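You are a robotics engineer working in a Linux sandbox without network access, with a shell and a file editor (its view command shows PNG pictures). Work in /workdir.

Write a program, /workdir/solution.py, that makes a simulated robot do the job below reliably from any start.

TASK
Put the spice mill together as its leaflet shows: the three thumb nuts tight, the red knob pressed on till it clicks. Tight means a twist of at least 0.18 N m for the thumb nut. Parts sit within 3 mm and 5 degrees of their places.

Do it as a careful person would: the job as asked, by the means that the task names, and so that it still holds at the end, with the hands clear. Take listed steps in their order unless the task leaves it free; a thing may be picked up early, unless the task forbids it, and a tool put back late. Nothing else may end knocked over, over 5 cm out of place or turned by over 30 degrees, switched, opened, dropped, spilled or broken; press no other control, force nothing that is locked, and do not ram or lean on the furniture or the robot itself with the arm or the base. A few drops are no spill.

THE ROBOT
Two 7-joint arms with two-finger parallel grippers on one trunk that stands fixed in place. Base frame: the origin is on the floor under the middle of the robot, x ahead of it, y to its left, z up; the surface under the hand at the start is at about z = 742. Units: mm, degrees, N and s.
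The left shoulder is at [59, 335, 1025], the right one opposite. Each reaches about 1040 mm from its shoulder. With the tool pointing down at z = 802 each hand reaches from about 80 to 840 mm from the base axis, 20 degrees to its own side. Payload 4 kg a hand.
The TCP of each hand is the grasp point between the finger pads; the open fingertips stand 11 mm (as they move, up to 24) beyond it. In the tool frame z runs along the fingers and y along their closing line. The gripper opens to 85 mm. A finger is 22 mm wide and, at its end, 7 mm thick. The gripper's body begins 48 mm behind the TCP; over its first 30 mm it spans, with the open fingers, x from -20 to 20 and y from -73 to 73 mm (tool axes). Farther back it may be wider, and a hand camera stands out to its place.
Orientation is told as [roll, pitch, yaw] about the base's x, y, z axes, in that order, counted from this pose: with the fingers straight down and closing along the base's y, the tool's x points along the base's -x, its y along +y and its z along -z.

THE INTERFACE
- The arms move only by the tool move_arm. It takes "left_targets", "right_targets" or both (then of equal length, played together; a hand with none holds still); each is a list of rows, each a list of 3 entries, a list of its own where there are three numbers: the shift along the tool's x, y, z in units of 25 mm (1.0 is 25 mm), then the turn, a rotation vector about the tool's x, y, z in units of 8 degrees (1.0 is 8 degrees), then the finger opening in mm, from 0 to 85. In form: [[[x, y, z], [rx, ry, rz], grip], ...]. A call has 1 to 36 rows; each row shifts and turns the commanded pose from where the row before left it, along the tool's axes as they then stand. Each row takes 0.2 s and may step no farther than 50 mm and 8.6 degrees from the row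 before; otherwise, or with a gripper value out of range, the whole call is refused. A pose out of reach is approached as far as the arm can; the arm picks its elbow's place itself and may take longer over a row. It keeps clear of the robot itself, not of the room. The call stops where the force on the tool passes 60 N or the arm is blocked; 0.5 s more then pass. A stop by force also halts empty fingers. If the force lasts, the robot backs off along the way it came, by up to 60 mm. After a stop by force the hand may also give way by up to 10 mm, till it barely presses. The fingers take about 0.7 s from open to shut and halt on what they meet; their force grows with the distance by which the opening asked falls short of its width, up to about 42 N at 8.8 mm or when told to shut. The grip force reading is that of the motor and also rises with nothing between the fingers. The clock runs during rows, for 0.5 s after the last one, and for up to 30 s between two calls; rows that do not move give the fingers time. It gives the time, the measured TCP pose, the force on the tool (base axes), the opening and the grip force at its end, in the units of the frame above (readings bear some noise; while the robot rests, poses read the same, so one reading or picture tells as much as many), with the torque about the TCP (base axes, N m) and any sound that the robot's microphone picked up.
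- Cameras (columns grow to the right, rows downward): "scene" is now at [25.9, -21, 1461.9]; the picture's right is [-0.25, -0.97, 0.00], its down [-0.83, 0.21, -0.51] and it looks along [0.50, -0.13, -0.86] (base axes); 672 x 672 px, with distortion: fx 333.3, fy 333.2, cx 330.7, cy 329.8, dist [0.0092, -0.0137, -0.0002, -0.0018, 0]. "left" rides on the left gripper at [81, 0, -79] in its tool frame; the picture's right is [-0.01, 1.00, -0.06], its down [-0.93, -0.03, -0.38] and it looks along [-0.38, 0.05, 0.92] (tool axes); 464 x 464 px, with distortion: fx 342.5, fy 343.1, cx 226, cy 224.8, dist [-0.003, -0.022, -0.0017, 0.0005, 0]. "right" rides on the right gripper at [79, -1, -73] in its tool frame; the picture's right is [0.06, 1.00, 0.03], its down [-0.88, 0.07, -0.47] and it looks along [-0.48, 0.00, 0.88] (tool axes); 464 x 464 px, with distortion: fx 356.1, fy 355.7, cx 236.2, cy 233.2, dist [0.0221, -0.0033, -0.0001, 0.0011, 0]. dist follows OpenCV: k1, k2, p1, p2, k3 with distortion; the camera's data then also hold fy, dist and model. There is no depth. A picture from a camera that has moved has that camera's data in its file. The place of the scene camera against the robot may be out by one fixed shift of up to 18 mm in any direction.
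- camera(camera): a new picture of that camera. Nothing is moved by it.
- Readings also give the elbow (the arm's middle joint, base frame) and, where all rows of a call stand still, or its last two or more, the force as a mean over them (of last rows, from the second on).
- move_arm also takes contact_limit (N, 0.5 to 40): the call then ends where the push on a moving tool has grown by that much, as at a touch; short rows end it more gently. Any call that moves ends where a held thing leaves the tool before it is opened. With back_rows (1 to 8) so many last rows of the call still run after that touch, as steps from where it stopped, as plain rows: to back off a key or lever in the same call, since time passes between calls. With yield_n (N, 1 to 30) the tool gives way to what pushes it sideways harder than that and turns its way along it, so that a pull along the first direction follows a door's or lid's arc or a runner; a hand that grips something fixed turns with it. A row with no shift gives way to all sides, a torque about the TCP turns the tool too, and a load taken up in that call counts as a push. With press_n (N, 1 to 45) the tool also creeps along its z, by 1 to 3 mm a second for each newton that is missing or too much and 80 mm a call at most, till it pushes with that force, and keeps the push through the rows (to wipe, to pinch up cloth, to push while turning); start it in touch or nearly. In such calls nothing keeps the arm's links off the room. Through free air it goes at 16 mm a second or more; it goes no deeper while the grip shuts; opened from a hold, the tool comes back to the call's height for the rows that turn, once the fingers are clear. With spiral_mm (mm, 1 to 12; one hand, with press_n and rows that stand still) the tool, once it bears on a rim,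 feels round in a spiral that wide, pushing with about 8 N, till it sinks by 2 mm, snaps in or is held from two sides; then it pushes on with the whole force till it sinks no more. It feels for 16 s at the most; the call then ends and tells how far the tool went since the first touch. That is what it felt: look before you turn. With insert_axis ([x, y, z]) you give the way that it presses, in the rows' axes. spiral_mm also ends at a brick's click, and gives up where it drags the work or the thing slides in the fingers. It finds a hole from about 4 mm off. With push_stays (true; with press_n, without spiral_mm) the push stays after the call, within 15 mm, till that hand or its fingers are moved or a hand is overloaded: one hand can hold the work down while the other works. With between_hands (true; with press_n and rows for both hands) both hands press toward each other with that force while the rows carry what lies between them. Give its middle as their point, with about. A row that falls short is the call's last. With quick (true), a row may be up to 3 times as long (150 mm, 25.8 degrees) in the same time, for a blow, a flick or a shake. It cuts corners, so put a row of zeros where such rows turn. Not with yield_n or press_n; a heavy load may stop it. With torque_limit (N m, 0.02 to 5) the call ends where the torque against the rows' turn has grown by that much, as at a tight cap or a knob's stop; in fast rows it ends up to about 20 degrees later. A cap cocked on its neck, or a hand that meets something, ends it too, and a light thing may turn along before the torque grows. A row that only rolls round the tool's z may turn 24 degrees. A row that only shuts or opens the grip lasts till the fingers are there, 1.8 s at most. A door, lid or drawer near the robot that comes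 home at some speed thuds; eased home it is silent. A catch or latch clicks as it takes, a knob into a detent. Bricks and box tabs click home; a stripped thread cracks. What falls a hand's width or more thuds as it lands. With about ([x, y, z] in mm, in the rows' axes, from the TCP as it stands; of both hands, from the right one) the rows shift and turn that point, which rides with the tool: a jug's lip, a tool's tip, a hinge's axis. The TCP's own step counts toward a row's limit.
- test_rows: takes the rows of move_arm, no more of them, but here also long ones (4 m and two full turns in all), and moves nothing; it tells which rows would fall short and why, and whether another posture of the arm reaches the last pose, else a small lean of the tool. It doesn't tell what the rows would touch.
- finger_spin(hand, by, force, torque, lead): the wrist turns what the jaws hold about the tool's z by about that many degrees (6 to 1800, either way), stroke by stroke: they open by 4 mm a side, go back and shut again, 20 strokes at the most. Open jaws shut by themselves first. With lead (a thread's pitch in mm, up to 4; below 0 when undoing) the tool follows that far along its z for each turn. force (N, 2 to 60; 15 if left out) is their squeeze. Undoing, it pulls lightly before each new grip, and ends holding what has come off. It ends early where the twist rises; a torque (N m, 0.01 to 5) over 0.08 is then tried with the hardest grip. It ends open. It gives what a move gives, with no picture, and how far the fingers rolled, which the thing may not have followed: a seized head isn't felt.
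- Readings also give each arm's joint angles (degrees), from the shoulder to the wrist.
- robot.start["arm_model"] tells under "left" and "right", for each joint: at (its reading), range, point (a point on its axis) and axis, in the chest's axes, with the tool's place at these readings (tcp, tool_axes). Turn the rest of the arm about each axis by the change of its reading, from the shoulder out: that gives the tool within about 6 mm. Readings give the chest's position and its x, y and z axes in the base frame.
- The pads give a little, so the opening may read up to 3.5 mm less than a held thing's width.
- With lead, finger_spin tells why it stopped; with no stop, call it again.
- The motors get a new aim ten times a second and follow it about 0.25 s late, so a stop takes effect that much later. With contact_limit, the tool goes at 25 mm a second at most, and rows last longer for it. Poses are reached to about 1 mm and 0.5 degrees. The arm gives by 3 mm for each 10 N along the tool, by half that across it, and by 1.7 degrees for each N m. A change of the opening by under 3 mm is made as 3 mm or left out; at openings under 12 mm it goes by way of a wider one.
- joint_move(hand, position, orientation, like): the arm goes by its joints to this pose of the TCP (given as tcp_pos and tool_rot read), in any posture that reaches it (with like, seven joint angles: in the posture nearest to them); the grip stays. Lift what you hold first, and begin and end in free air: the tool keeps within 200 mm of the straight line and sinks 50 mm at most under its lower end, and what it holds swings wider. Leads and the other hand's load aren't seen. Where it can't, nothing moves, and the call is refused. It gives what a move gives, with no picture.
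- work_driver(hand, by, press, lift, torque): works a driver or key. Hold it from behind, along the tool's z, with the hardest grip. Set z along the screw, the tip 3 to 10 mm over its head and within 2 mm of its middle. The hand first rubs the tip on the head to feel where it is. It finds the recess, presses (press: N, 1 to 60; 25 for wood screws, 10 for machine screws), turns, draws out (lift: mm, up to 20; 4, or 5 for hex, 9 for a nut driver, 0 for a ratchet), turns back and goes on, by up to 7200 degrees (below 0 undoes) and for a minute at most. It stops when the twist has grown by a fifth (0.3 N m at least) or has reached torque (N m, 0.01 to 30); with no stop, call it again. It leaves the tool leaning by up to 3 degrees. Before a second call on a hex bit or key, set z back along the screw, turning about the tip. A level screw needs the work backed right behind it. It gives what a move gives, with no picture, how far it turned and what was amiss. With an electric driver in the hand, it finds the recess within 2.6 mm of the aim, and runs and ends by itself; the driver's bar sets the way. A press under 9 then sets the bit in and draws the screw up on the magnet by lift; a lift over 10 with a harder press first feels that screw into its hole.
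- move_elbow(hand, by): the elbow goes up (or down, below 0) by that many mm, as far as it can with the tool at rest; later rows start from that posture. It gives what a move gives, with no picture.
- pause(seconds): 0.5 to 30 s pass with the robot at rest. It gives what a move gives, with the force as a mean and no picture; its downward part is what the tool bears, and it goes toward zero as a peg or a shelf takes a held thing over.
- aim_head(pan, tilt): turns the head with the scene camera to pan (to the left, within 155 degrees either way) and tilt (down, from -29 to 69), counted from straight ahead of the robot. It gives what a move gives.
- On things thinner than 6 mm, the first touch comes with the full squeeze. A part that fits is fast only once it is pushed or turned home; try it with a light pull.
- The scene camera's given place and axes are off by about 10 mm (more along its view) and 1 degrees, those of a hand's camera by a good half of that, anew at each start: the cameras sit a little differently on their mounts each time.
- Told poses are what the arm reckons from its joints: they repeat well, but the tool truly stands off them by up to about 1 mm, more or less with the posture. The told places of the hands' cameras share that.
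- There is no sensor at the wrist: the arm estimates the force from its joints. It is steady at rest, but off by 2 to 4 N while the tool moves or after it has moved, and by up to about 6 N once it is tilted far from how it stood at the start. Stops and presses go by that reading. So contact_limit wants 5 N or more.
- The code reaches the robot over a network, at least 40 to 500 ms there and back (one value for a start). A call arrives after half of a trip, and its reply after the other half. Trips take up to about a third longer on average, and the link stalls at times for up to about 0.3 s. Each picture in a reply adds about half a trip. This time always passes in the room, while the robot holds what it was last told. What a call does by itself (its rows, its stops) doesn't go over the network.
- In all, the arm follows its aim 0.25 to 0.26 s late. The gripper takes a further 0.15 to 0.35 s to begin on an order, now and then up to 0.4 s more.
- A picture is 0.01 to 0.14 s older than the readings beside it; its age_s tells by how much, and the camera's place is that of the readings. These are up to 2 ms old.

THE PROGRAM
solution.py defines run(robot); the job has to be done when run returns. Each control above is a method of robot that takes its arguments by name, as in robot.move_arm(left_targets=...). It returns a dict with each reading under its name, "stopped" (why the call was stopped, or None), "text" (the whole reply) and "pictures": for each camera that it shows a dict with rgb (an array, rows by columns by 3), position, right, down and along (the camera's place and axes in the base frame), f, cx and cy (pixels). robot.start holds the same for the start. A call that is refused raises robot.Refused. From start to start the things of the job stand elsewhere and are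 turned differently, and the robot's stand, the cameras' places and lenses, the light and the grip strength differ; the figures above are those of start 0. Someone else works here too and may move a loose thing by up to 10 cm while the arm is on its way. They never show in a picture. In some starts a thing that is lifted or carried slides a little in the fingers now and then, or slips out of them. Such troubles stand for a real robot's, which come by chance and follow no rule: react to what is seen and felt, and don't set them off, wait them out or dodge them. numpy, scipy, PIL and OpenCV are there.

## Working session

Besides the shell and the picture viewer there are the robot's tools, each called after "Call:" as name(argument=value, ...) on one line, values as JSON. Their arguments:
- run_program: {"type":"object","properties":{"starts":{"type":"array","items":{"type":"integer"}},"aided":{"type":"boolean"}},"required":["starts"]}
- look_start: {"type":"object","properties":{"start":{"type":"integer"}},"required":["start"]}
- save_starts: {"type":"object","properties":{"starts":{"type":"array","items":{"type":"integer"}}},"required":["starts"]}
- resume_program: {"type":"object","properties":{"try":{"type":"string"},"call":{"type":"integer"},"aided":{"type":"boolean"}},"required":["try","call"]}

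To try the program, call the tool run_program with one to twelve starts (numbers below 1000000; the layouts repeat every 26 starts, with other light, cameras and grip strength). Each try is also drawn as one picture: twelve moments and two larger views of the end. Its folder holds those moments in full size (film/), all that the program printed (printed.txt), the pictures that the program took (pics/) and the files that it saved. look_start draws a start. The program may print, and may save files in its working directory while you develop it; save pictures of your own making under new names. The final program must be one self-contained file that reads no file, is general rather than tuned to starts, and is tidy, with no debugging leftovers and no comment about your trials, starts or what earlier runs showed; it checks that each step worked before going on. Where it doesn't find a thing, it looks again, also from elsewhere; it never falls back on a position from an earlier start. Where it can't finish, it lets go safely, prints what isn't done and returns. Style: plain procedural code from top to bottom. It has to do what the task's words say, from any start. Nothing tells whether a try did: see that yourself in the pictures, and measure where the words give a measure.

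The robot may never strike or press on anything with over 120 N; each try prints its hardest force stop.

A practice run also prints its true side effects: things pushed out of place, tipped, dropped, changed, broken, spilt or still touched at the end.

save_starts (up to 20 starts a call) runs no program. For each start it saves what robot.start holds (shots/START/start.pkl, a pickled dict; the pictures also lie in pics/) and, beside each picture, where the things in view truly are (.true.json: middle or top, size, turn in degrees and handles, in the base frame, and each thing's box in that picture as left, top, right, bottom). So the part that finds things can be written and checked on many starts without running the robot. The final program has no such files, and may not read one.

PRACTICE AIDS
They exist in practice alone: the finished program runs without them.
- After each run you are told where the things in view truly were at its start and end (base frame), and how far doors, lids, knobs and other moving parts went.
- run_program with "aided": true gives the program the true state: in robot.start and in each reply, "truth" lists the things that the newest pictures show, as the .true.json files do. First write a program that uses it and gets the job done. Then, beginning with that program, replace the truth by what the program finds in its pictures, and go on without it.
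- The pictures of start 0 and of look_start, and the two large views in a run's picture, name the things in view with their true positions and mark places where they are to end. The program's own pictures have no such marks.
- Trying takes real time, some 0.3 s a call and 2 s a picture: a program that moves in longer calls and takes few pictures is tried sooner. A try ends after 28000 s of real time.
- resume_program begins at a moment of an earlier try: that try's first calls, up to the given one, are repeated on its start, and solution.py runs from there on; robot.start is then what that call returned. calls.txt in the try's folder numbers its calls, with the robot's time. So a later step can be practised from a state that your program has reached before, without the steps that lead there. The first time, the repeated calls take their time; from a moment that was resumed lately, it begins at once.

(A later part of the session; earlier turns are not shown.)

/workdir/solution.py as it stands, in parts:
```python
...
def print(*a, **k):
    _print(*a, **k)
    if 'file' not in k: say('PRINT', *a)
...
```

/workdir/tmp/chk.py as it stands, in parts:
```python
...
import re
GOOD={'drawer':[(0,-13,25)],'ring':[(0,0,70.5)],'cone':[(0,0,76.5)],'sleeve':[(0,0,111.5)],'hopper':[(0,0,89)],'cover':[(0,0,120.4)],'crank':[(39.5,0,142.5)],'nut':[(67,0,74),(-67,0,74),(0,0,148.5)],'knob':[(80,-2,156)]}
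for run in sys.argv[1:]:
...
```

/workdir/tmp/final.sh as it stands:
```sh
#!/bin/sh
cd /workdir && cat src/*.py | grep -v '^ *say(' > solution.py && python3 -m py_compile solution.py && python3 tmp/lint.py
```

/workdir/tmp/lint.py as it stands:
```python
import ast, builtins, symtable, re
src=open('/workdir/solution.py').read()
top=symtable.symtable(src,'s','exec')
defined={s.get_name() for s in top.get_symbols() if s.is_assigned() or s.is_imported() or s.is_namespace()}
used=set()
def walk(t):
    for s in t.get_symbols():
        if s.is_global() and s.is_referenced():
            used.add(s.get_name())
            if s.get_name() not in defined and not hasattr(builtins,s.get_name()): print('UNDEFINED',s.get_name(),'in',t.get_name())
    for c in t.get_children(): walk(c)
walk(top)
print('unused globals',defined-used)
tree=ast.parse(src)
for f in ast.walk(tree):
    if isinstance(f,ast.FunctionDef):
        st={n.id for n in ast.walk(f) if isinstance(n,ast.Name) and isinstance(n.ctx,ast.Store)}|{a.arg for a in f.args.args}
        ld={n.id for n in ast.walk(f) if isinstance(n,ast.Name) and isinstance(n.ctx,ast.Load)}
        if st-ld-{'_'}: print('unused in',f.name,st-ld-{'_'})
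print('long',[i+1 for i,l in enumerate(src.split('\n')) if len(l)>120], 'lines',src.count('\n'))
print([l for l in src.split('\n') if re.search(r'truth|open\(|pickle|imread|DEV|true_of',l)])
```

Call:
run_program(starts=[88,89,90,91,92,93,94,95,96,97,98,99], aided=true)

```text
start 88: the program ran to its end; ended at 1755 s after 671 calls; force stops 0; side effects: none; picture: runs/044_start88/film.png
truly, at the start (base frame, mm): spice mill body middle [674.0, -140.0, 817.0], turned 81.0 degrees; mill drawer middle [546.0, 20.0, 758.0], turned -93.0 degrees; grinding ring middle [629.0, 102.0, 750.0], turned -93.0 degrees; grinding cone middle [715.0, 41.0, 756.0], turned -153.0 degrees; brass hopper middle [650.0, -428.0, 769.0], turned 14.0 degrees; spindle sleeve middle [749.0, 141.0, 761.0], turned -11.0 degrees; hopper cover middle [542.0, -177.0, 751.0], turned -73.0 degrees; crank middle [506.0, -406.0, 752.0], turned 83.0 degrees; thumb nut middle [631.0, -269.0, 748.0], turned -44.0 degrees; thumb nut middle [467.0, -301.0, 748.0], turned -52.0 degrees; thumb nut middle [581.0, -254.0, 748.0], turned -46.0 degrees; crank knob middle [454.0, -110.0, 753.0], turned 73.0 degrees; red napkin middle [662.0, 348.0, 766.0], its own corners [[710.0, 440.0, 743.0], [640.0, 378.0, 742.0], [646.0, 236.0, 742.0], [716.0, 388.0, 742.0]], 17% lying open
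truly, at the end (base frame, mm): spice mill body middle [553.0, -124.0, 817.0], turned 76.0 degrees; brass hopper middle [543.0, -121.0, 829.0], turned 76.0 degrees; hopper cover middle [543.0, -122.0, 860.0], turned 150.0 degrees; crank middle [553.0, -84.0, 881.0], turned 75.0 degrees; thumb nut middle [560.0, -58.0, 814.0], turned -100.0 degrees; thumb nut middle [544.0, -121.0, 887.0], turned -44.0 degrees; thumb nut middle [528.0, -185.0, 814.0], turned -148.0 degrees; crank knob middle [563.0, -46.0, 895.0], turned 92.0 degrees; red napkin middle [662.0, 348.0, 766.0], its own corners [[710.0, 440.0, 743.0], [640.0, 378.0, 742.0], [646.0, 236.0, 742.0], [716.0, 388.0, 742.0]], 17% lying open; spice mill leaflet middle [887.0, -99.0, 880.0], turned -90.0 degrees
Setback: the cover does not lie as it seemed to
The mill is put together: the three nuts are tight and the knob has clicked.

start 89: the program ran to its end; ended at 1791 s after 690 calls; force stops 0; side effects: none; picture: runs/044_start89/film.png
truly, at the start (base frame, mm): spice mill body middle [583.0, -21.0, 817.0], turned 176.0 degrees; mill drawer middle [422.0, 75.0, 755.0], turned -34.0 degrees; grinding ring middle [632.0, 294.0, 747.0], turned 141.0 degrees; grinding cone middle [632.0, 107.0, 753.0], turned 176.0 degrees; brass hopper middle [678.0, -278.0, 766.0], turned 96.0 degrees; spindle sleeve middle [690.0, 174.0, 758.0], turned -116.0 degrees; hopper cover middle [721.0, 120.0, 748.0], turned -152.0 degrees; crank middle [450.0, -208.0, 749.0], turned 176.0 degrees; thumb nut middle [740.0, 38.0, 745.0], turned 144.0 degrees; thumb nut middle [761.0, -117.0, 745.0], turned 59.0 degrees; thumb nut middle [506.0, -149.0, 745.0], turned 115.0 degrees; crank knob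 middle [579.0, 222.0, 750.0], turned 29.0 degrees; red napkin middle [726.0, 398.0, 762.0], its own corners [[780.0, 487.0, 739.0], [706.0, 429.0, 738.0], [705.0, 286.0, 738.0], [783.0, 435.0, 738.0]], 17% lying open
truly, at the end (base frame, mm): spice mill body middle [583.0, -20.0, 817.0], turned 176.0 degrees; mill drawer middle [584.0, -17.0, 763.0], turned 176.0 degrees; brass hopper middle [583.0, -30.0, 830.0], turned 176.0 degrees; hopper cover middle [582.0, -30.0, 861.0], turned -168.0 degrees; crank middle [542.0, -27.0, 884.0], turned 175.0 degrees; thumb nut middle [514.0, -25.0, 814.0], turned 113.0 degrees; thumb nut middle [582.0, -31.0, 890.0], turned 121.0 degrees; thumb nut middle [651.0, -36.0, 814.0], turned 114.0 degrees; crank knob middle [501.0, -24.0, 898.0], turned 145.0 degrees; red napkin middle [726.0, 398.0, 762.0], its own corners [[780.0, 487.0, 739.0], [706.0, 429.0, 738.0], [705.0, 286.0, 738.0], [783.0, 435.0, 738.0]], 17% lying open; spice mill leaflet middle [921.0, -108.0, 863.0], turned -94.0 degrees
Setback: the cover does not lie as it seemed to
The mill is put together: the three nuts are tight and the knob has clicked.

start 90: the program ran to its end; ended at 1737 s after 673 calls; force stops 0; side effects: none; picture: runs/044_start90/film.png
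truly, at the start (base frame, mm): spice mill body middle [685.0, -140.0, 829.0], turned -92.0 degrees; mill drawer middle [523.0, 2.0, 766.0], turned -112.0 degrees; grinding ring middle [409.0, -330.0, 757.0], turned 169.0 degrees; grinding cone middle [727.0, 60.0, 763.0], turned 109.0 degrees; brass hopper middle [681.0, -350.0, 777.0], turned 177.0 degrees; spindle sleeve middle [535.0, 62.0, 769.0], turned -114.0 degrees; hopper cover middle [677.0, 101.0, 758.0], turned -97.0 degrees; crank middle [555.0, -143.0, 759.0], turned -119.0 degrees; thumb nut middle [627.0, 27.0, 755.0], turned 56.0 degrees; thumb nut middle [380.0, 38.0, 755.0], turned -59.0 degrees; thumb nut middle [470.0, -175.0, 755.0], turned -60.0 degrees; crank knob middle [718.0, 185.0, 760.0], turned 39.0 degrees; red napkin middle [712.0, 327.0, 772.0], its own corners [[763.0, 417.0, 749.0], [691.0, 358.0, 748.0], [694.0, 215.0, 748.0], [768.0, 365.0, 748.0]], 17% lying open
truly, at the end (base frame, mm): spice mill body middle [600.0, -133.0, 829.0], turned -92.0 degrees; mill drawer middle [597.0, -132.0, 774.0], turned -92.0 degrees; brass hopper middle [611.0, -132.0, 842.0], turned 88.0 degrees; hopper cover middle [610.0, -133.0, 875.0], turned -115.0 degrees; crank middle [609.0, -174.0, 899.0], turned -93.0 degrees; thumb nut middle [610.0, -133.0, 905.0], turned 14.0 degrees; thumb nut middle [608.0, -204.0, 826.0], turned 167.0 degrees; thumb nut middle [613.0, -62.0, 826.0], turned -17.0 degrees; crank knob middle [607.0, -217.0, 913.0], turned -17.0 degrees; red napkin middle [712.0, 327.0, 772.0], its own corners [[763.0, 417.0, 749.0], [691.0, 358.0, 748.0], [694.0, 215.0, 748.0], [768.0, 365.0, 748.0]], 17% lying open; spice mill leaflet middle [933.0, -115.0, 885.0],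 turned -93.0 degrees
Setback: the ring does not lie as it seemed to
The mill is put together: the three nuts are tight and the knob has clicked.

start 91: the program ran to its end; ended at 1629 s after 614 calls; force stops 0; side effects: none; picture: runs/044_start91/film.png
truly, at the start (base frame, mm): spice mill body middle [582.0, -72.0, 814.0], turned 139.0 degrees; mill drawer middle [458.0, 250.0, 755.0], turned 103.0 degrees; grinding ring middle [772.0, 302.0, 747.0], turned -85.0 degrees; grinding cone middle [726.0, -14.0, 753.0], turned -135.0 degrees; brass hopper middle [715.0, -344.0, 766.0], turned 1.0 degrees; spindle sleeve middle [715.0, 243.0, 758.0], turned -57.0 degrees; hopper cover middle [628.0, 110.0, 748.0], turned -21.0 degrees; crank middle [407.0, -178.0, 749.0], turned -171.0 degrees; thumb nut middle [437.0, -29.0, 745.0], turned -28.0 degrees; thumb nut middle [562.0, -366.0, 745.0], turned 96.0 degrees; thumb nut middle [535.0, 80.0, 745.0], turned -59.0 degrees; crank knob middle [644.0, 209.0, 750.0], turned -125.0 degrees
truly, at the end (base frame, mm): spice mill body middle [581.0, -72.0, 814.0], turned 138.0 degrees; brass hopper middle [574.0, -79.0, 827.0], turned 139.0 degrees; hopper cover middle [574.0, -80.0, 857.0], turned 77.0 degrees; crank middle [546.0, -54.0, 879.0], turned 137.0 degrees; thumb nut middle [624.0, -124.0, 811.0], turned -172.0 degrees; thumb nut middle [575.0, -80.0, 885.0], turned -155.0 degrees; thumb nut middle [525.0, -36.0, 811.0], turned -22.0 degrees; crank knob middle [517.0, -27.0, 893.0], turned 140.0 degrees; red napkin middle [667.0, 441.0, 763.0], its own corners [[715.0, 533.0, 740.0], [645.0, 470.0, 739.0], [653.0, 328.0, 739.0], [721.0, 480.0, 739.0]], 17% lying open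; spice mill leaflet middle [895.0, 65.0, 862.0], turned -90.0 degrees
The mill is put together: the three nuts are tight and the knob has clicked.

start 92: the program ran to its end; ended at 1859 s after 680 calls; force stops 0; side effects: none; picture: runs/044_start92/film.png
truly, at the start (base frame, mm): spice mill body middle [500.0, -56.0, 812.0], turned 28.0 degrees; mill drawer middle [429.0, 202.0, 751.0], turned -87.0 degrees; grinding ring middle [749.0, -4.0, 743.0], turned -68.0 degrees; grinding cone middle [670.0, 153.0, 749.0], turned 141.0 degrees; brass hopper middle [723.0, -360.0, 762.0], turned -7.0 degrees; spindle sleeve middle [887.0, 177.0, 754.0], turned 38.0 degrees; hopper cover middle [789.0, 292.0, 743.0], turned -179.0 degrees; crank middle [448.0, -393.0, 745.0], turned 151.0 degrees; thumb nut middle [674.0, -16.0, 741.0], turned -150.0 degrees; thumb nut middle [655.0, -258.0, 741.0], turned -37.0 degrees; thumb nut middle [659.0, -161.0, 741.0], turned -17.0 degrees; crank knob middle [605.0, 141.0, 746.0], turned -152.0 degrees; red napkin middle [657.0, 391.0, 758.0], its own corners [[704.0, 484.0, 735.0], [634.0, 421.0, 734.0], [645.0, 278.0, 734.0], [711.0, 432.0, 734.0]], 17% lying open
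truly, at the end (base frame, mm): spice mill body middle [499.0, -56.0, 812.0], turned 28.0 degrees; mill drawer middle [501.0, -58.0, 759.0], turned 28.0 degrees; brass hopper middle [495.0, -46.0, 825.0], turned 28.0 degrees; hopper cover middle [494.0, -46.0, 857.0], turned 151.0 degrees; crank middle [530.0, -28.0, 880.0], turned 28.0 degrees; thumb nut middle [495.0, -47.0, 886.0], turned 37.0 degrees; thumb nut middle [555.0, -14.0, 809.0], turned 33.0 degrees; thumb nut middle [434.0, -79.0, 809.0], turned 76.0 degrees; crank knob middle [567.0, -9.0, 894.0], turned 132.0 degrees; red napkin middle [657.0, 391.0, 758.0], its own corners [[704.0, 484.0, 735.0], [634.0, 421.0, 734.0], [645.0, 278.0, 734.0], [711.0, 432.0, 734.0]], 17% lying open; spice mill leaflet middle [893.0, -42.0, 857.0], turned -89.0 degrees
Setback: the drawer does not go in
Setback: the hopper does not lie as it seemed to
Setback: a part slipped out of the right hand
The mill is put together: the three nuts are tight and the knob has clicked.

start 93: the program ran to its end; ended at 1846 s after 736 calls; force stops 0; side effects: none; picture: runs/044_start93/film.png
truly, at the start (base frame, mm): spice mill body middle [504.0, -98.0, 822.0], turned -13.0 degrees; mill drawer middle [422.0, -286.0, 761.0], turned 46.0 degrees; grinding ring middle [457.0, -211.0, 753.0], turned -40.0 degrees; grinding cone middle [728.0, -174.0, 759.0], turned -143.0 degrees; brass hopper middle [693.0, -412.0, 771.0], turned -101.0 degrees; spindle sleeve middle [702.0, 73.0, 764.0], turned -150.0 degrees; hopper cover middle [934.0, -19.0, 753.0], turned 81.0 degrees; crank middle [660.0, -600.0, 755.0], turned 155.0 degrees; thumb nut middle [614.0, -195.0, 751.0], turned -172.0 degrees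; thumb nut middle [497.0, 107.0, 751.0], turned 123.0 degrees; thumb nut middle [539.0, -333.0, 751.0], turned -141.0 degrees; crank knob middle [728.0, -228.0, 756.0], turned -108.0 degrees; red napkin middle [685.0, 187.0, 768.0], its own corners [[736.0, 277.0, 745.0], [664.0, 218.0, 744.0], [666.0, 75.0, 744.0], [741.0, 225.0, 744.0]], 17% lying open
truly, at the end (base frame, mm): spice mill body middle [504.0, -97.0, 822.0], turned -13.0 degrees; mill drawer middle [504.0, -101.0, 769.0], turned -13.0 degrees; brass hopper middle [507.0, -87.0, 835.0], turned -13.0 degrees; hopper cover middle [507.0, -88.0, 866.0], turned 44.0 degrees; crank middle [545.0, -97.0, 889.0], turned -14.0 degrees; thumb nut middle [440.0, -72.0, 819.0], turned 179.0 degrees; thumb nut middle [507.0, -88.0, 895.0], turned 40.0 degrees; crank knob middle [585.0, -107.0, 903.0], turned -135.0 degrees; red napkin middle [685.0, 187.0, 768.0], its own corners [[736.0, 277.0, 745.0], [664.0, 218.0, 744.0], [666.0, 75.0, 744.0], [741.0, 225.0, 744.0]], 17% lying open; spice mill leaflet middle [881.0, -283.0, 867.0], turned -89.0 degrees
Setback: the cover does not lie as it seemed to
The mill is put together: the three nuts are tight and the knob has clicked.

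start 94: the program ran to its end; ended at 2108 s after 722 calls; force stops 0; side effects: none; picture: runs/044_start94/film.png
truly, at the start (base frame, mm): spice mill body middle [703.0, -11.0, 821.0], turned 107.0 degrees; mill drawer middle [517.0, 83.0, 765.0], turned -52.0 degrees; grinding ring middle [395.0, -105.0, 757.0], turned -83.0 degrees; grinding cone middle [832.0, 175.0, 763.0], turned -134.0 degrees; brass hopper middle [749.0, -310.0, 775.0], turned 79.0 degrees; spindle sleeve middle [506.0, 291.0, 767.0], turned 143.0 degrees; hopper cover middle [546.0, -88.0, 757.0], turned -132.0 degrees; crank middle [454.0, -366.0, 759.0], turned -43.0 degrees; thumb nut middle [557.0, -204.0, 755.0], turned 73.0 degrees; thumb nut middle [676.0, -237.0, 755.0], turned 143.0 degrees; thumb nut middle [645.0, 144.0, 755.0], turned 43.0 degrees; crank knob middle [697.0, 191.0, 760.0], turned -120.0 degrees; red napkin middle [738.0, 378.0, 773.0], its own corners [[793.0, 466.0, 750.0], [718.0, 410.0, 749.0], [714.0, 267.0, 749.0], [795.0, 413.0, 749.0]], 17% lying open
truly, at the end (base frame, mm): spice mill body middle [535.0, -93.0, 821.0], turned 99.0 degrees; mill drawer middle [538.0, -93.0, 772.0], turned 99.0 degrees; brass hopper middle [527.0, -95.0, 833.0], turned 99.0 degrees; hopper cover middle [526.0, -95.0, 862.0], turned -110.0 degrees; crank middle [521.0, -58.0, 883.0], turned 98.0 degrees; thumb nut middle [536.0, -157.0, 818.0], turned -63.0 degrees; thumb nut middle [516.0, -32.0, 818.0], turned 70.0 degrees; thumb nut middle [526.0, -95.0, 889.0], turned -155.0 degrees; crank knob middle [515.0, -20.0, 897.0], turned -171.0 degrees; red napkin middle [738.0, 378.0, 773.0], its own corners [[793.0, 466.0, 750.0],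 [718.0, 410.0, 749.0], [714.0, 267.0, 749.0], [795.0, 413.0, 749.0]], 17% lying open; spice mill leaflet middle [914.0, -140.0, 873.0], turned -97.0 degrees
The mill is put together: the three nuts are tight and the knob has clicked.

start 95: the program ran to its end; ended at 1676 s after 611 calls; force stops 0; side effects: none; picture: runs/044_start95/film.png
truly, at the start (base frame, mm): spice mill body middle [616.0, -74.0, 826.0], turned -96.0 degrees; mill drawer middle [666.0, 120.0, 766.0], turned 33.0 degrees; grinding ring middle [535.0, -285.0, 758.0], turned -177.0 degrees; grinding cone middle [582.0, 243.0, 764.0], turned -169.0 degrees; brass hopper middle [619.0, -272.0, 776.0], turned -71.0 degrees; spindle sleeve middle [532.0, 118.0, 769.0], turned 65.0 degrees; hopper cover middle [763.0, -178.0, 758.0], turned -131.0 degrees; crank middle [438.0, -238.0, 760.0], turned 63.0 degrees; thumb nut middle [492.0, -77.0, 756.0], turned -152.0 degrees; thumb nut middle [519.0, -195.0, 756.0], turned -118.0 degrees; thumb nut middle [707.0, 218.0, 756.0], turned 26.0 degrees; crank knob middle [447.0, 103.0, 761.0], turned 110.0 degrees; red napkin middle [664.0, 393.0, 773.0], its own corners [[710.0, 485.0, 750.0], [641.0, 422.0, 749.0], [652.0, 279.0, 749.0], [718.0, 433.0, 749.0]], 17% lying open
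truly, at the end (base frame, mm): spice mill body middle [617.0, -74.0, 826.0], turned -96.0 degrees; mill drawer middle [614.0, -74.0, 774.0], turned -96.0 degrees; brass hopper middle [627.0, -75.0, 838.0], turned -96.0 degrees; hopper cover middle [628.0, -75.0, 869.0], turned -165.0 degrees; crank middle [622.0, -114.0, 892.0], turned -97.0 degrees; thumb nut middle [620.0, -142.0, 823.0], turned -23.0 degrees; thumb nut middle [634.0, -8.0, 823.0], turned -5.0 degrees; thumb nut middle [627.0, -75.0, 898.0], turned -112.0 degrees; crank knob middle [618.0, -154.0, 905.0], turned -97.0 degrees; red napkin middle [664.0, 393.0, 773.0], its own corners [[710.0, 485.0, 750.0], [641.0, 422.0, 749.0], [652.0, 279.0, 749.0], [718.0, 433.0, 749.0]], 17% lying open; spice mill leaflet middle [901.0, -40.0, 877.0], turned -89.0 degrees
The mill is put together: the three nuts are tight and the knob has clicked.

start 96: the program ran to its end; ended at 1786 s after 704 calls; force stops 0; side effects: none; picture: runs/044_start96/film.png
truly, at the start (base frame, mm): spice mill body middle [657.0, -23.0, 826.0], turned -33.0 degrees; mill drawer middle [587.0, 238.0, 762.0], turned -86.0 degrees; grinding ring middle [636.0, -331.0, 754.0], turned -82.0 degrees; grinding cone middle [700.0, 96.0, 760.0], turned -8.0 degrees; brass hopper middle [687.0, -207.0, 773.0], turned -159.0 degrees; spindle sleeve middle [732.0, 261.0, 765.0], turned -100.0 degrees; hopper cover middle [818.0, 328.0, 754.0], turned -155.0 degrees; crank middle [454.0, 58.0, 756.0], turned -50.0 degrees; thumb nut middle [474.0, -124.0, 751.0], turned -174.0 degrees; thumb nut middle [535.0, -235.0, 751.0], turned -14.0 degrees; thumb nut middle [730.0, 180.0, 751.0], turned -78.0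 degrees; crank knob middle [413.0, 232.0, 757.0], turned -83.0 degrees; red napkin middle [644.0, 448.0, 769.0], its own corners [[688.0, 542.0, 746.0], [620.0, 476.0, 745.0], [635.0, 334.0, 745.0], [696.0, 490.0, 745.0]], 17% lying open
truly, at the end (base frame, mm): spice mill body middle [505.0, 4.0, 826.0], turned -34.0 degrees; mill drawer middle [504.0, 1.0, 771.0], turned -34.0 degrees; brass hopper middle [511.0, 12.0, 840.0], turned -34.0 degrees; hopper cover middle [512.0, 13.0, 873.0], turned -102.0 degrees; crank middle [546.0, -10.0, 896.0], turned -34.0 degrees; thumb nut middle [571.0, -27.0, 823.0], turned -124.0 degrees; thumb nut middle [451.0, 52.0, 823.0], turned -7.0 degrees; thumb nut middle [511.0, 13.0, 903.0], turned -65.0 degrees; crank knob middle [582.0, -35.0, 911.0], turned 159.0 degrees; red napkin middle [644.0, 448.0, 769.0], its own corners [[688.0, 542.0, 746.0], [620.0, 476.0, 745.0], [635.0, 334.0, 745.0], [696.0, 490.0, 745.0]], 17% lying open; spice mill leaflet middle [900.0, 19.0, 875.0], turned -89.0 degrees
Setback: the knob does not lie as it seemed to
The mill is put together: the three nuts are tight and the knob has clicked.

start 97: the program ran to its end; ended at 1895 s after 637 calls; force stops 0; side effects: none; picture: runs/044_start97/film.png
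truly, at the start (base frame, mm): spice mill body middle [436.0, -138.0, 821.0], turned -135.0 degrees; mill drawer middle [621.0, -97.0, 760.0], turned -84.0 degrees; grinding ring middle [545.0, -349.0, 752.0], turned 118.0 degrees; grinding cone middle [774.0, 32.0, 758.0], turned -110.0 degrees; brass hopper middle [750.0, -415.0, 771.0], turned 119.0 degrees; spindle sleeve middle [600.0, -163.0, 763.0], turned 3.0 degrees; hopper cover middle [480.0, 151.0, 752.0], turned 22.0 degrees; crank middle [726.0, -250.0, 754.0], turned -115.0 degrees; thumb nut middle [480.0, -330.0, 750.0], turned 107.0 degrees; thumb nut middle [717.0, 45.0, 750.0], turned -6.0 degrees; thumb nut middle [591.0, -248.0, 750.0], turned -69.0 degrees; crank knob middle [699.0, 223.0, 755.0], turned -9.0 degrees; red napkin middle [650.0, 325.0, 767.0], its own corners [[693.0, 419.0, 744.0], [626.0, 353.0, 743.0], [641.0, 211.0, 743.0], [702.0, 368.0, 743.0]], 17% lying open
truly, at the end (base frame, mm): spice mill body middle [436.0, -138.0, 821.0], turned -135.0 degrees; mill drawer middle [433.0, -136.0, 768.0], turned -135.0 degrees; brass hopper middle [444.0, -145.0, 834.0], turned 45.0 degrees; hopper cover middle [444.0, -145.0, 866.0], turned -7.0 degrees; crank middle [414.0, -173.0, 888.0], turned -136.0 degrees; thumb nut middle [394.0, -193.0, 818.0], turned -123.0 degrees; thumb nut middle [443.0, -145.0, 894.0], turned 48.0 degrees; thumb nut middle [491.0, -97.0, 818.0], turned 28.0 degrees; crank knob middle [384.0, -202.0, 902.0], turned -121.0 degrees; red napkin middle [652.0, 322.0, 767.0], its own corners [[696.0, 421.0, 749.0], [626.0, 353.0, 743.0], [638.0, 196.0, 746.0], [705.0, 370.0, 743.0]], 18% lying open; spice mill leaflet middle [909.0, -93.0, 869.0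], turned -88.0 degrees
The mill is put together: the three nuts are tight and the knob has clicked.

start 98: the program ran to its end; ended at 1705 s after 638 calls; force stops 0; side effects: none; picture: runs/044_start98/film.png
truly, at the start (base frame, mm): spice mill body middle [641.0, -249.0, 826.0], turned -106.0 degrees; mill drawer middle [537.0, -75.0, 764.0], turned 45.0 degrees; grinding ring middle [549.0, -402.0, 755.0], turned 86.0 degrees; grinding cone middle [659.0, 48.0, 761.0], turned -105.0 degrees; brass hopper middle [683.0, -469.0, 775.0], turned 94.0 degrees; spindle sleeve middle [765.0, -256.0, 767.0], turned -86.0 degrees; hopper cover middle [748.0, -99.0, 756.0], turned 161.0 degrees; crank middle [408.0, -250.0, 757.0], turned 74.0 degrees; thumb nut middle [721.0, 12.0, 753.0], turned 165.0 degrees; thumb nut middle [510.0, -264.0, 753.0], turned -7.0 degrees; thumb nut middle [784.0, -383.0, 753.0], turned 75.0 degrees; crank knob middle [422.0, 61.0, 758.0], turned 155.0 degrees; red napkin middle [746.0, 234.0, 770.0], its own corners [[801.0, 321.0, 747.0], [726.0, 265.0, 746.0], [721.0, 122.0, 746.0], [803.0, 268.0, 746.0]], 17% lying open
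truly, at the end (base frame, mm): spice mill body middle [641.0, -249.0, 826.0], turned -106.0 degrees; mill drawer middle [638.0, -249.0, 772.0], turned -106.0 degrees; brass hopper middle [652.0, -252.0, 840.0], turned 74.0 degrees; hopper cover middle [651.0, -252.0, 872.0], turned 144.0 degrees; crank middle [640.0, -291.0, 895.0], turned -107.0 degrees; thumb nut middle [632.0, -320.0, 823.0], turned 4.0 degrees; thumb nut middle [671.0, -184.0, 823.0], turned -76.0 degrees; thumb nut middle [652.0, -252.0, 902.0], turned -9.0 degrees; crank knob middle [628.0, -332.0, 910.0], turned 73.0 degrees; red napkin middle [746.0, 234.0, 770.0], its own corners [[801.0, 321.0, 747.0], [726.0, 265.0, 746.0], [721.0, 122.0, 746.0], [803.0, 268.0, 746.0]], 17% lying open
The mill is put together: the three nuts are tight and the knob has clicked.

start 99: the program ran to its end; ended at 2010 s after 664 calls; force stops 0; side effects: none; picture: runs/044_start99/film.png
truly, at the start (base frame, mm): spice mill body middle [571.0, -82.0, 823.0], turned -80.0 degrees; mill drawer middle [704.0, 36.0, 764.0], turned -104.0 degrees; grinding ring middle [719.0, -481.0, 756.0], turned -153.0 degrees; grinding cone middle [429.0, 204.0, 762.0], turned 19.0 degrees; brass hopper middle [835.0, -345.0, 774.0], turned -41.0 degrees; spindle sleeve middle [726.0, -115.0, 766.0], turned -157.0 degrees; hopper cover middle [857.0, 285.0, 756.0], turned 108.0 degrees; crank middle [637.0, -237.0, 758.0], turned -88.0 degrees; thumb nut middle [602.0, 94.0, 754.0], turned -161.0 degrees; thumb nut middle [508.0, -275.0, 754.0], turned -140.0 degrees; thumb nut middle [600.0, -266.0, 754.0], turned -130.0 degrees; crank knob middle [692.0, -130.0, 759.0], turned -78.0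 degrees
truly, at the end (base frame, mm): spice mill body middle [570.0, -82.0, 823.0], turned -79.0 degrees; mill drawer middle [568.0, -84.0, 771.0], turned -79.0 degrees; brass hopper middle [579.0, -81.0, 835.0], turned -79.0 degrees; hopper cover middle [580.0, -81.0, 866.0], turned -48.0 degrees; crank middle [587.0, -118.0, 887.0], turned -80.0 degrees; thumb nut middle [580.0, -81.0, 893.0], turned 161.0 degrees; thumb nut middle [592.0, -145.0, 820.0], turned -53.0 degrees; thumb nut middle [568.0, -16.0, 820.0], turned -100.0 degrees; crank knob middle [594.0, -158.0, 901.0], turned -141.0 degrees; red napkin middle [715.0, 375.0, 771.0], its own corners [[762.0, 467.0, 748.0], [692.0, 405.0, 747.0], [701.0, 262.0, 747.0], [769.0, 415.0, 747.0]], 17% lying open; spice mill leaflet middle [937.0, -49.0, 888.0], turned -91.0 degrees
Setback: the nut is not in the fingers
The mill is put together: the three nuts are tight and the knob has clicked.
```

```bash
cd /workdir && sed -i 's/(80,-2,156)/(80,0,156)/' tmp/chk.py && python3 tmp/chk.py runs/044_*; grep -B24 "drawer does not go in" runs/044_start92/log.txt | cut -c1-150; for r in runs/044_*; do grep -B4 "does not lie" $r/log.txt | grep look_at | cut -c1-150; done
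```

```text
044_start88 s0.98 11 dra 0.3 rin 0.7 con 1.0 sle 0.7 hop 0.9 cov 0.8 cra 0.2 nut 0.4 nut 0.6 nut 0.8 kno 0.9
044_start89 s1.03 11 dra 1.0 rin 0.7 con 0.9 sle 0.9 hop 1.0 cov 0.6 cra 0.5 nut 0.9 nut 0.5 nut 0.9 kno 0.7
044_start90 s1.06 11 dra 0.8 rin 1.0 con 0.7 sle 0.8 hop 1.4 cov 0.6 cra 1.3 nut 0.6 nut 0.2 nut 0.8 kno 1.0
044_start91 s0.98 11 dra 0.3 rin 1.0 con 0.9 sle 1.4 hop 1.3 cov 0.9 cra 1.0 nut 0.8 nut 0.9 nut 1.1 kno 1.7
044_start92 s1.02 11 dra 0.9 rin 0.7 con 0.9 sle 0.7 hop 1.4 cov 1.1 cra 0.9 nut 0.4 nut 0.8 nut 1.1 kno 1.3
044_start93 s1.02 11 dra 1.2 rin 1.2 con 0.6 sle 0.4 hop 1.0 cov 1.2 cra 1.1 nut 0.5 nut 0.5 nut 1.2 kno 1.8
044_start94 s0.95 11 dra 0.5 rin 1.4 con 0.8 sle 0.8 hop 1.7 cov 0.7 cra 1.3 nut 0.5 nut 0.4 nut 0.8 kno 1.8
044_start95 s1.00 11 dra 0.3 rin 0.5 con 0.5 sle 0.5 hop 0.1 cov 1.1 cra 1.0 nut 0.4 nut 0.3 nut 0.5 kno 0.8
044_start96 s1.07 11 dra 1.0 rin 0.9 con 1.1 sle 0.2 hop 1.4 cov 1.1 cra 0.7 nut 1.0 nut 0.7 nut 0.5 kno 0.5
044_start97 s1.02 11 dra 0.9 rin 0.7 con 0.6 sle 0.9 hop 1.1 cov 1.1 cra 1.1 nut 0.4 nut 1.1 nut 0.4 kno 1.9
044_start98 s1.05 11 dra 1.0 rin 1.2 con 1.0 sle 1.4 hop 1.6 cov 0.4 cra 0.8 nut 0.6 nut 0.6 nut 1.3 kno 1.2
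044_start99 s0.98 11 dra 1.9 rin 0.5 con 1.1 sle 0.4 hop 1.1 cov 1.0 cra 0.6 nut 1.1 nut 0.3 nut 1.0 kno 0.9
  72  158 DONE make_room
  74  195   fit 1 look_at drawer 0.50 [-0.12  0.06 -0.27] [0.   0.   0.48] true [ 0.  -0.   0.3] tilt 0
  74  195   fit 2 overturned drawer 0.54 [ 0.14  0.03 -0.2 ] [-0.    0.    0.23] true [-0.9 -0.   0.5] tilt 0
  74  195    flip -0.01
  74  195   fit 3 look_at drawer 0.51 [-0.11 -0.04 -0.03] [-0.    0.    0.17] true [0.1 0.  0.4] tilt 0
  77  200   fit 4 look_at drawer 0.50 [ 0.53 -0.23 -0.17] [-0.    0.   -0.14] true [-1.2  0.2  0.5] tilt 0
  77  200   fit 5 overturned drawer 0.51 [-0.39  0.05  0.05] [-0.    0.    0.08] true [-1.6  0.2  0.5] tilt 0
  77  200    flip -0.04
  77  200   fit 6 look_at drawer 0.48 [ 0.07  0.11 -0.06] [-0.    0.    0.05] true [-1.3  0.1  0.6] tilt 0
  84  210   fit 7 measure_hold drawer 0.03 [-0.43 -0.08  0.01] [ 0.01  0.02 -0.08] true [ -2.1  -0.  -19.6] tilt 0
  84  210   fit 8 measure_hold drawer 0.35 [-0.02  0.01 -0.1 ] [ 0.   -0.04 -0.  ] true [ 0.   0.1 -7.9] tilt 0
  84  210    hold drawer 0.0 0.03 0.35 [ -2.69  -0.19 -10.44] 9.03
  89  224    > move_elbow {'hand': 'right', 'by': 18.10480155714663}  [0.1, -1.8, -2.3]
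  90  225   fit 9 measure_hold drawer 0.31 [ 0.15  0.19 -0.02] [-0.01  0.02 -0.09] true [ 0.3 -0.6 -7.9] tilt 9
  90  225   fit 10 measure_hold drawer 0.44 [-0.06 -0.01  0.23] [-0.03 -0.02  0.  ] true [ 0.5 -0.8  1. ] tilt 9
  90  225    hold drawer 0.35 0.31 0.44 [  0.01   0.35 -10.19] 9.03
  90  225   fit 11 measure body 0.57 [ 0.09  0.41 -0.05] [ 0.   -0.    0.06] true [ 0.3 -0.7  0.6] tilt 0
  90  225   fit 12 measure body 0.57 [ 0.09 -0.36 -0.01] [ 0.   -0.    0.06] true [ 0.3 -0.7  0.6] tilt 0
  90  225   fit 13 measure body 0.57 [ 0.01 -0.03 -0.  ] [ 0. -0.  0.] true [ 0.3 -0.7  0.6] tilt 0
 100  236    > move_arm {'contact_limit': 6} stopped in row 5 (right hand): touch [-0.9, -2.6, 0.8]
 101  238    > move_arm {'contact_limit': 6} stopped in row 6 (right hand): touch [-1.1, -2.7, 0.8]
 102  240   fit 14 measure_hold drawer 0.16 [-0.07 -0.02  0.02] [0.   0.01 0.28] true [-1.8  2.7 -2.3] tilt 8
 102  240   fit 15 measure_hold drawer 0.46 [-0.14  0.07 -0.2 ] [-0.37 -0.19  0.  ] true [ 0.3 -0.9 -0.6] tilt 8
 102  240    hold drawer 0.31 0.16 0.46 [-2.06  3.55 -0.47] 8.6
 102  240 PRINT Setback: the drawer does not go in
  95  240   fit 15 look_at cover 0.05 [-0.11  0.28  0.  ] [-0. -0. -0.] true [-0.5 57.9 -0.2] tilt 0
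 444 1167   fit 193 look_at cover 0.48 [ 0.06 -0.24 -0.06] [0.   0.   0.01] true [1.4 1.3 2.3] tilt 0
 184  393   fit 54 look_at ring 0.56 [-0.01  0.   -0.04] [ 0. -0.  0.] true [-0.7  0.2 -0. ] tilt 0
 187  397   fit 55 look_at ring 0.05 [ 0.05  0.3  -0.01] [ 0. -0.  0.] true [62.9 57.1  0. ] tilt 0
 251  557   fit 94 look_at hopper 0.79 [ 0.01 -0.02 -0.22] [ 0.    0.   -0.01] true [0.3 0.5 1.2] tilt 0
 254  562   fit 95 look_at hopper 0.01 [-0.03 -0.18 -0.02] [-0.   -0.    0.08] true [-47.5  24.9   1.2] tilt 0
 395 1026   fit 155 look_at cover 0.05 [ 0.05  0.03 -0.  ] [-0. -0.  0.] true [29.5 44.9 -0.5] tilt 0
 612 1569   fit 243 look_at knob 0.62 [ 0.01 -0.12 -0.12] [0.   0.   0.02] true [ 0.3  0.9 -0.3] tilt 81
 615 1574   fit 244 look_at knob 0.04 [ 0.07  0.11 -0.03] [-0.    0.   -0.46] true [-21.9  65.6  -0.2] tilt 82
```

```bash
cd /workdir && sh tmp/final.sh; cmp solution.py tmp/final_043.py && echo SAME; wc solution.py; diff -r src tmp/src_043 && echo SRC_SAME; grep -n "say(\|open(\|truth\|pickle\|imwrite\|\.save(" solution.py | head; python3 -c "import ast;ast.parse(open('solution.py').read());print('ok')"
```

```text
unused globals {'run'}
unused in no_cost {'at', 'hand'}
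long [] lines 1958
[]
SAME
 1958 11581 88952 solution.py
SRC_SAME
ok
```

```bash
cd /workdir && ls; ls runs 2>/dev/null | tail -40; cat src/j_run.py
```

```text
__pycache__
pics
runs
shots
solution.py
src
start0
tmp
041_start60
041_start61
041_start62
041_start63
042_start64
042_start65
042_start66
042_start67
042_start68
042_start69
042_start70
042_start71
042_start72
042_start73
042_start74
042_start75
043_start76
043_start77
043_start78
043_start79
043_start80
043_start81
043_start82
043_start83
043_start84
043_start85
043_start86
043_start87
044_start88
044_start89
044_start90
044_start91
044_start92
044_start93
044_start94
044_start95
044_start96
044_start97
044_start98
044_start99


# ---------------------------------------------------------------- the whole job

STEPS = [('finding the parts', take_stock),
         ('making room for the work', make_room),
         ('putting the drawer in', shut_drawer),
         ('fitting the ring', stack, 'ring', 61.5, 3),
         ('fitting the cone', stack, 'cone', 61.5, 4),
         ('fitting the sleeve', stack, 'sleeve', 91.6, 2),
         ('fitting the hopper', stack, 'hopper', 61.5, 1.2, (0, 180)),
         ('screwing the first nut on', screw_on, -STUD_X, 67.0, STUD_TOP),
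         ('tightening the first nut', tighten, -STUD_X),
         ('screwing the second nut on', screw_on, STUD_X, 67.0, STUD_TOP),
         ('tightening the second nut', tighten, STUD_X),
         ('fitting the cover', stack, 'cover', 111.3, 1.2),
         ('fitting the crank', stack, 'crank', 131.3, 0.7, (0,)),
         ('screwing the top nut on', screw_on, 0, 141.6, SPINDLE_TOP),
         ('squaring the crank', square_crank),
         ('tightening the top nut', tighten, 0),
         ('pressing the knob on', click_knob),
         ('checking that the top nut is still tight', tighten, 0)]


def begin(robot):
    now.robot, now.reply, now.carried, now.move = robot, robot.start, None, None
    now.aim = {hand: tool(hand) for hand in HANDS}
    now.grip = {hand: 85.0 for hand in HANDS}
    now.told_mount = {hand: inverse(tool(hand)) @ camera_pose(robot.start['pictures'][hand]) for hand in HANDS}
    now.mount = dict(now.told_mount)
    now.wood = {hand: [] for hand in HANDS}
    now.scale, now.table = 1.0, 742.0
    now.leaflet, now.clutter = pose(), np.zeros(MAP.shape[:2], np.float32)
    now.things = [SimpleNamespace(kind=kind, pose=None, seat=None, last_seen=None) for kind in ('body',) + PARTS]
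    now.body = now.things[0]


def carry_out(step, *arguments):
    now.failed = []
    for attempt in range(7):
        try:
            if attempt:
                recover()
            return step(*arguments)
        except (Setback, now.robot.Refused) as setback:
            print(f'Setback: {setback}')
    raise GiveUp('it went wrong too often')


def withdraw():
    """Set down whatever is held on what is under it, and take both hands away."""
    if now.carried and holding(now.move):
        hand = now.move.hand
        ease(hand, shifted(tool(hand), (now.table + 25 - tool(hand)[2, 3]) * UP), 4)
        let_go(now.carried, now.move, tool(hand) @ now.move.held)
    recover()
    for hand in sorted(HANDS, key=lambda hand: abs(tool(hand)[1, 3])):
        try:
            park(hand)
        except (Setback, now.robot.Refused) as setback:
            print(f'Setback: {setback}')


def run(robot):
    begin(robot)
    for done, (name, *step) in enumerate(STEPS):
        try:
            carry_out(*step)
        except Exception as reason:  # whatever the reason, the hands still have to let go
            print(f'Stopped at {name}: {reason}. Not done:', ', '.join(entry[0] for entry in STEPS[done:]))
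            break
    else:
        print('The mill is put together: the three nuts are tight and the knob has clicked.')
    withdraw()
```

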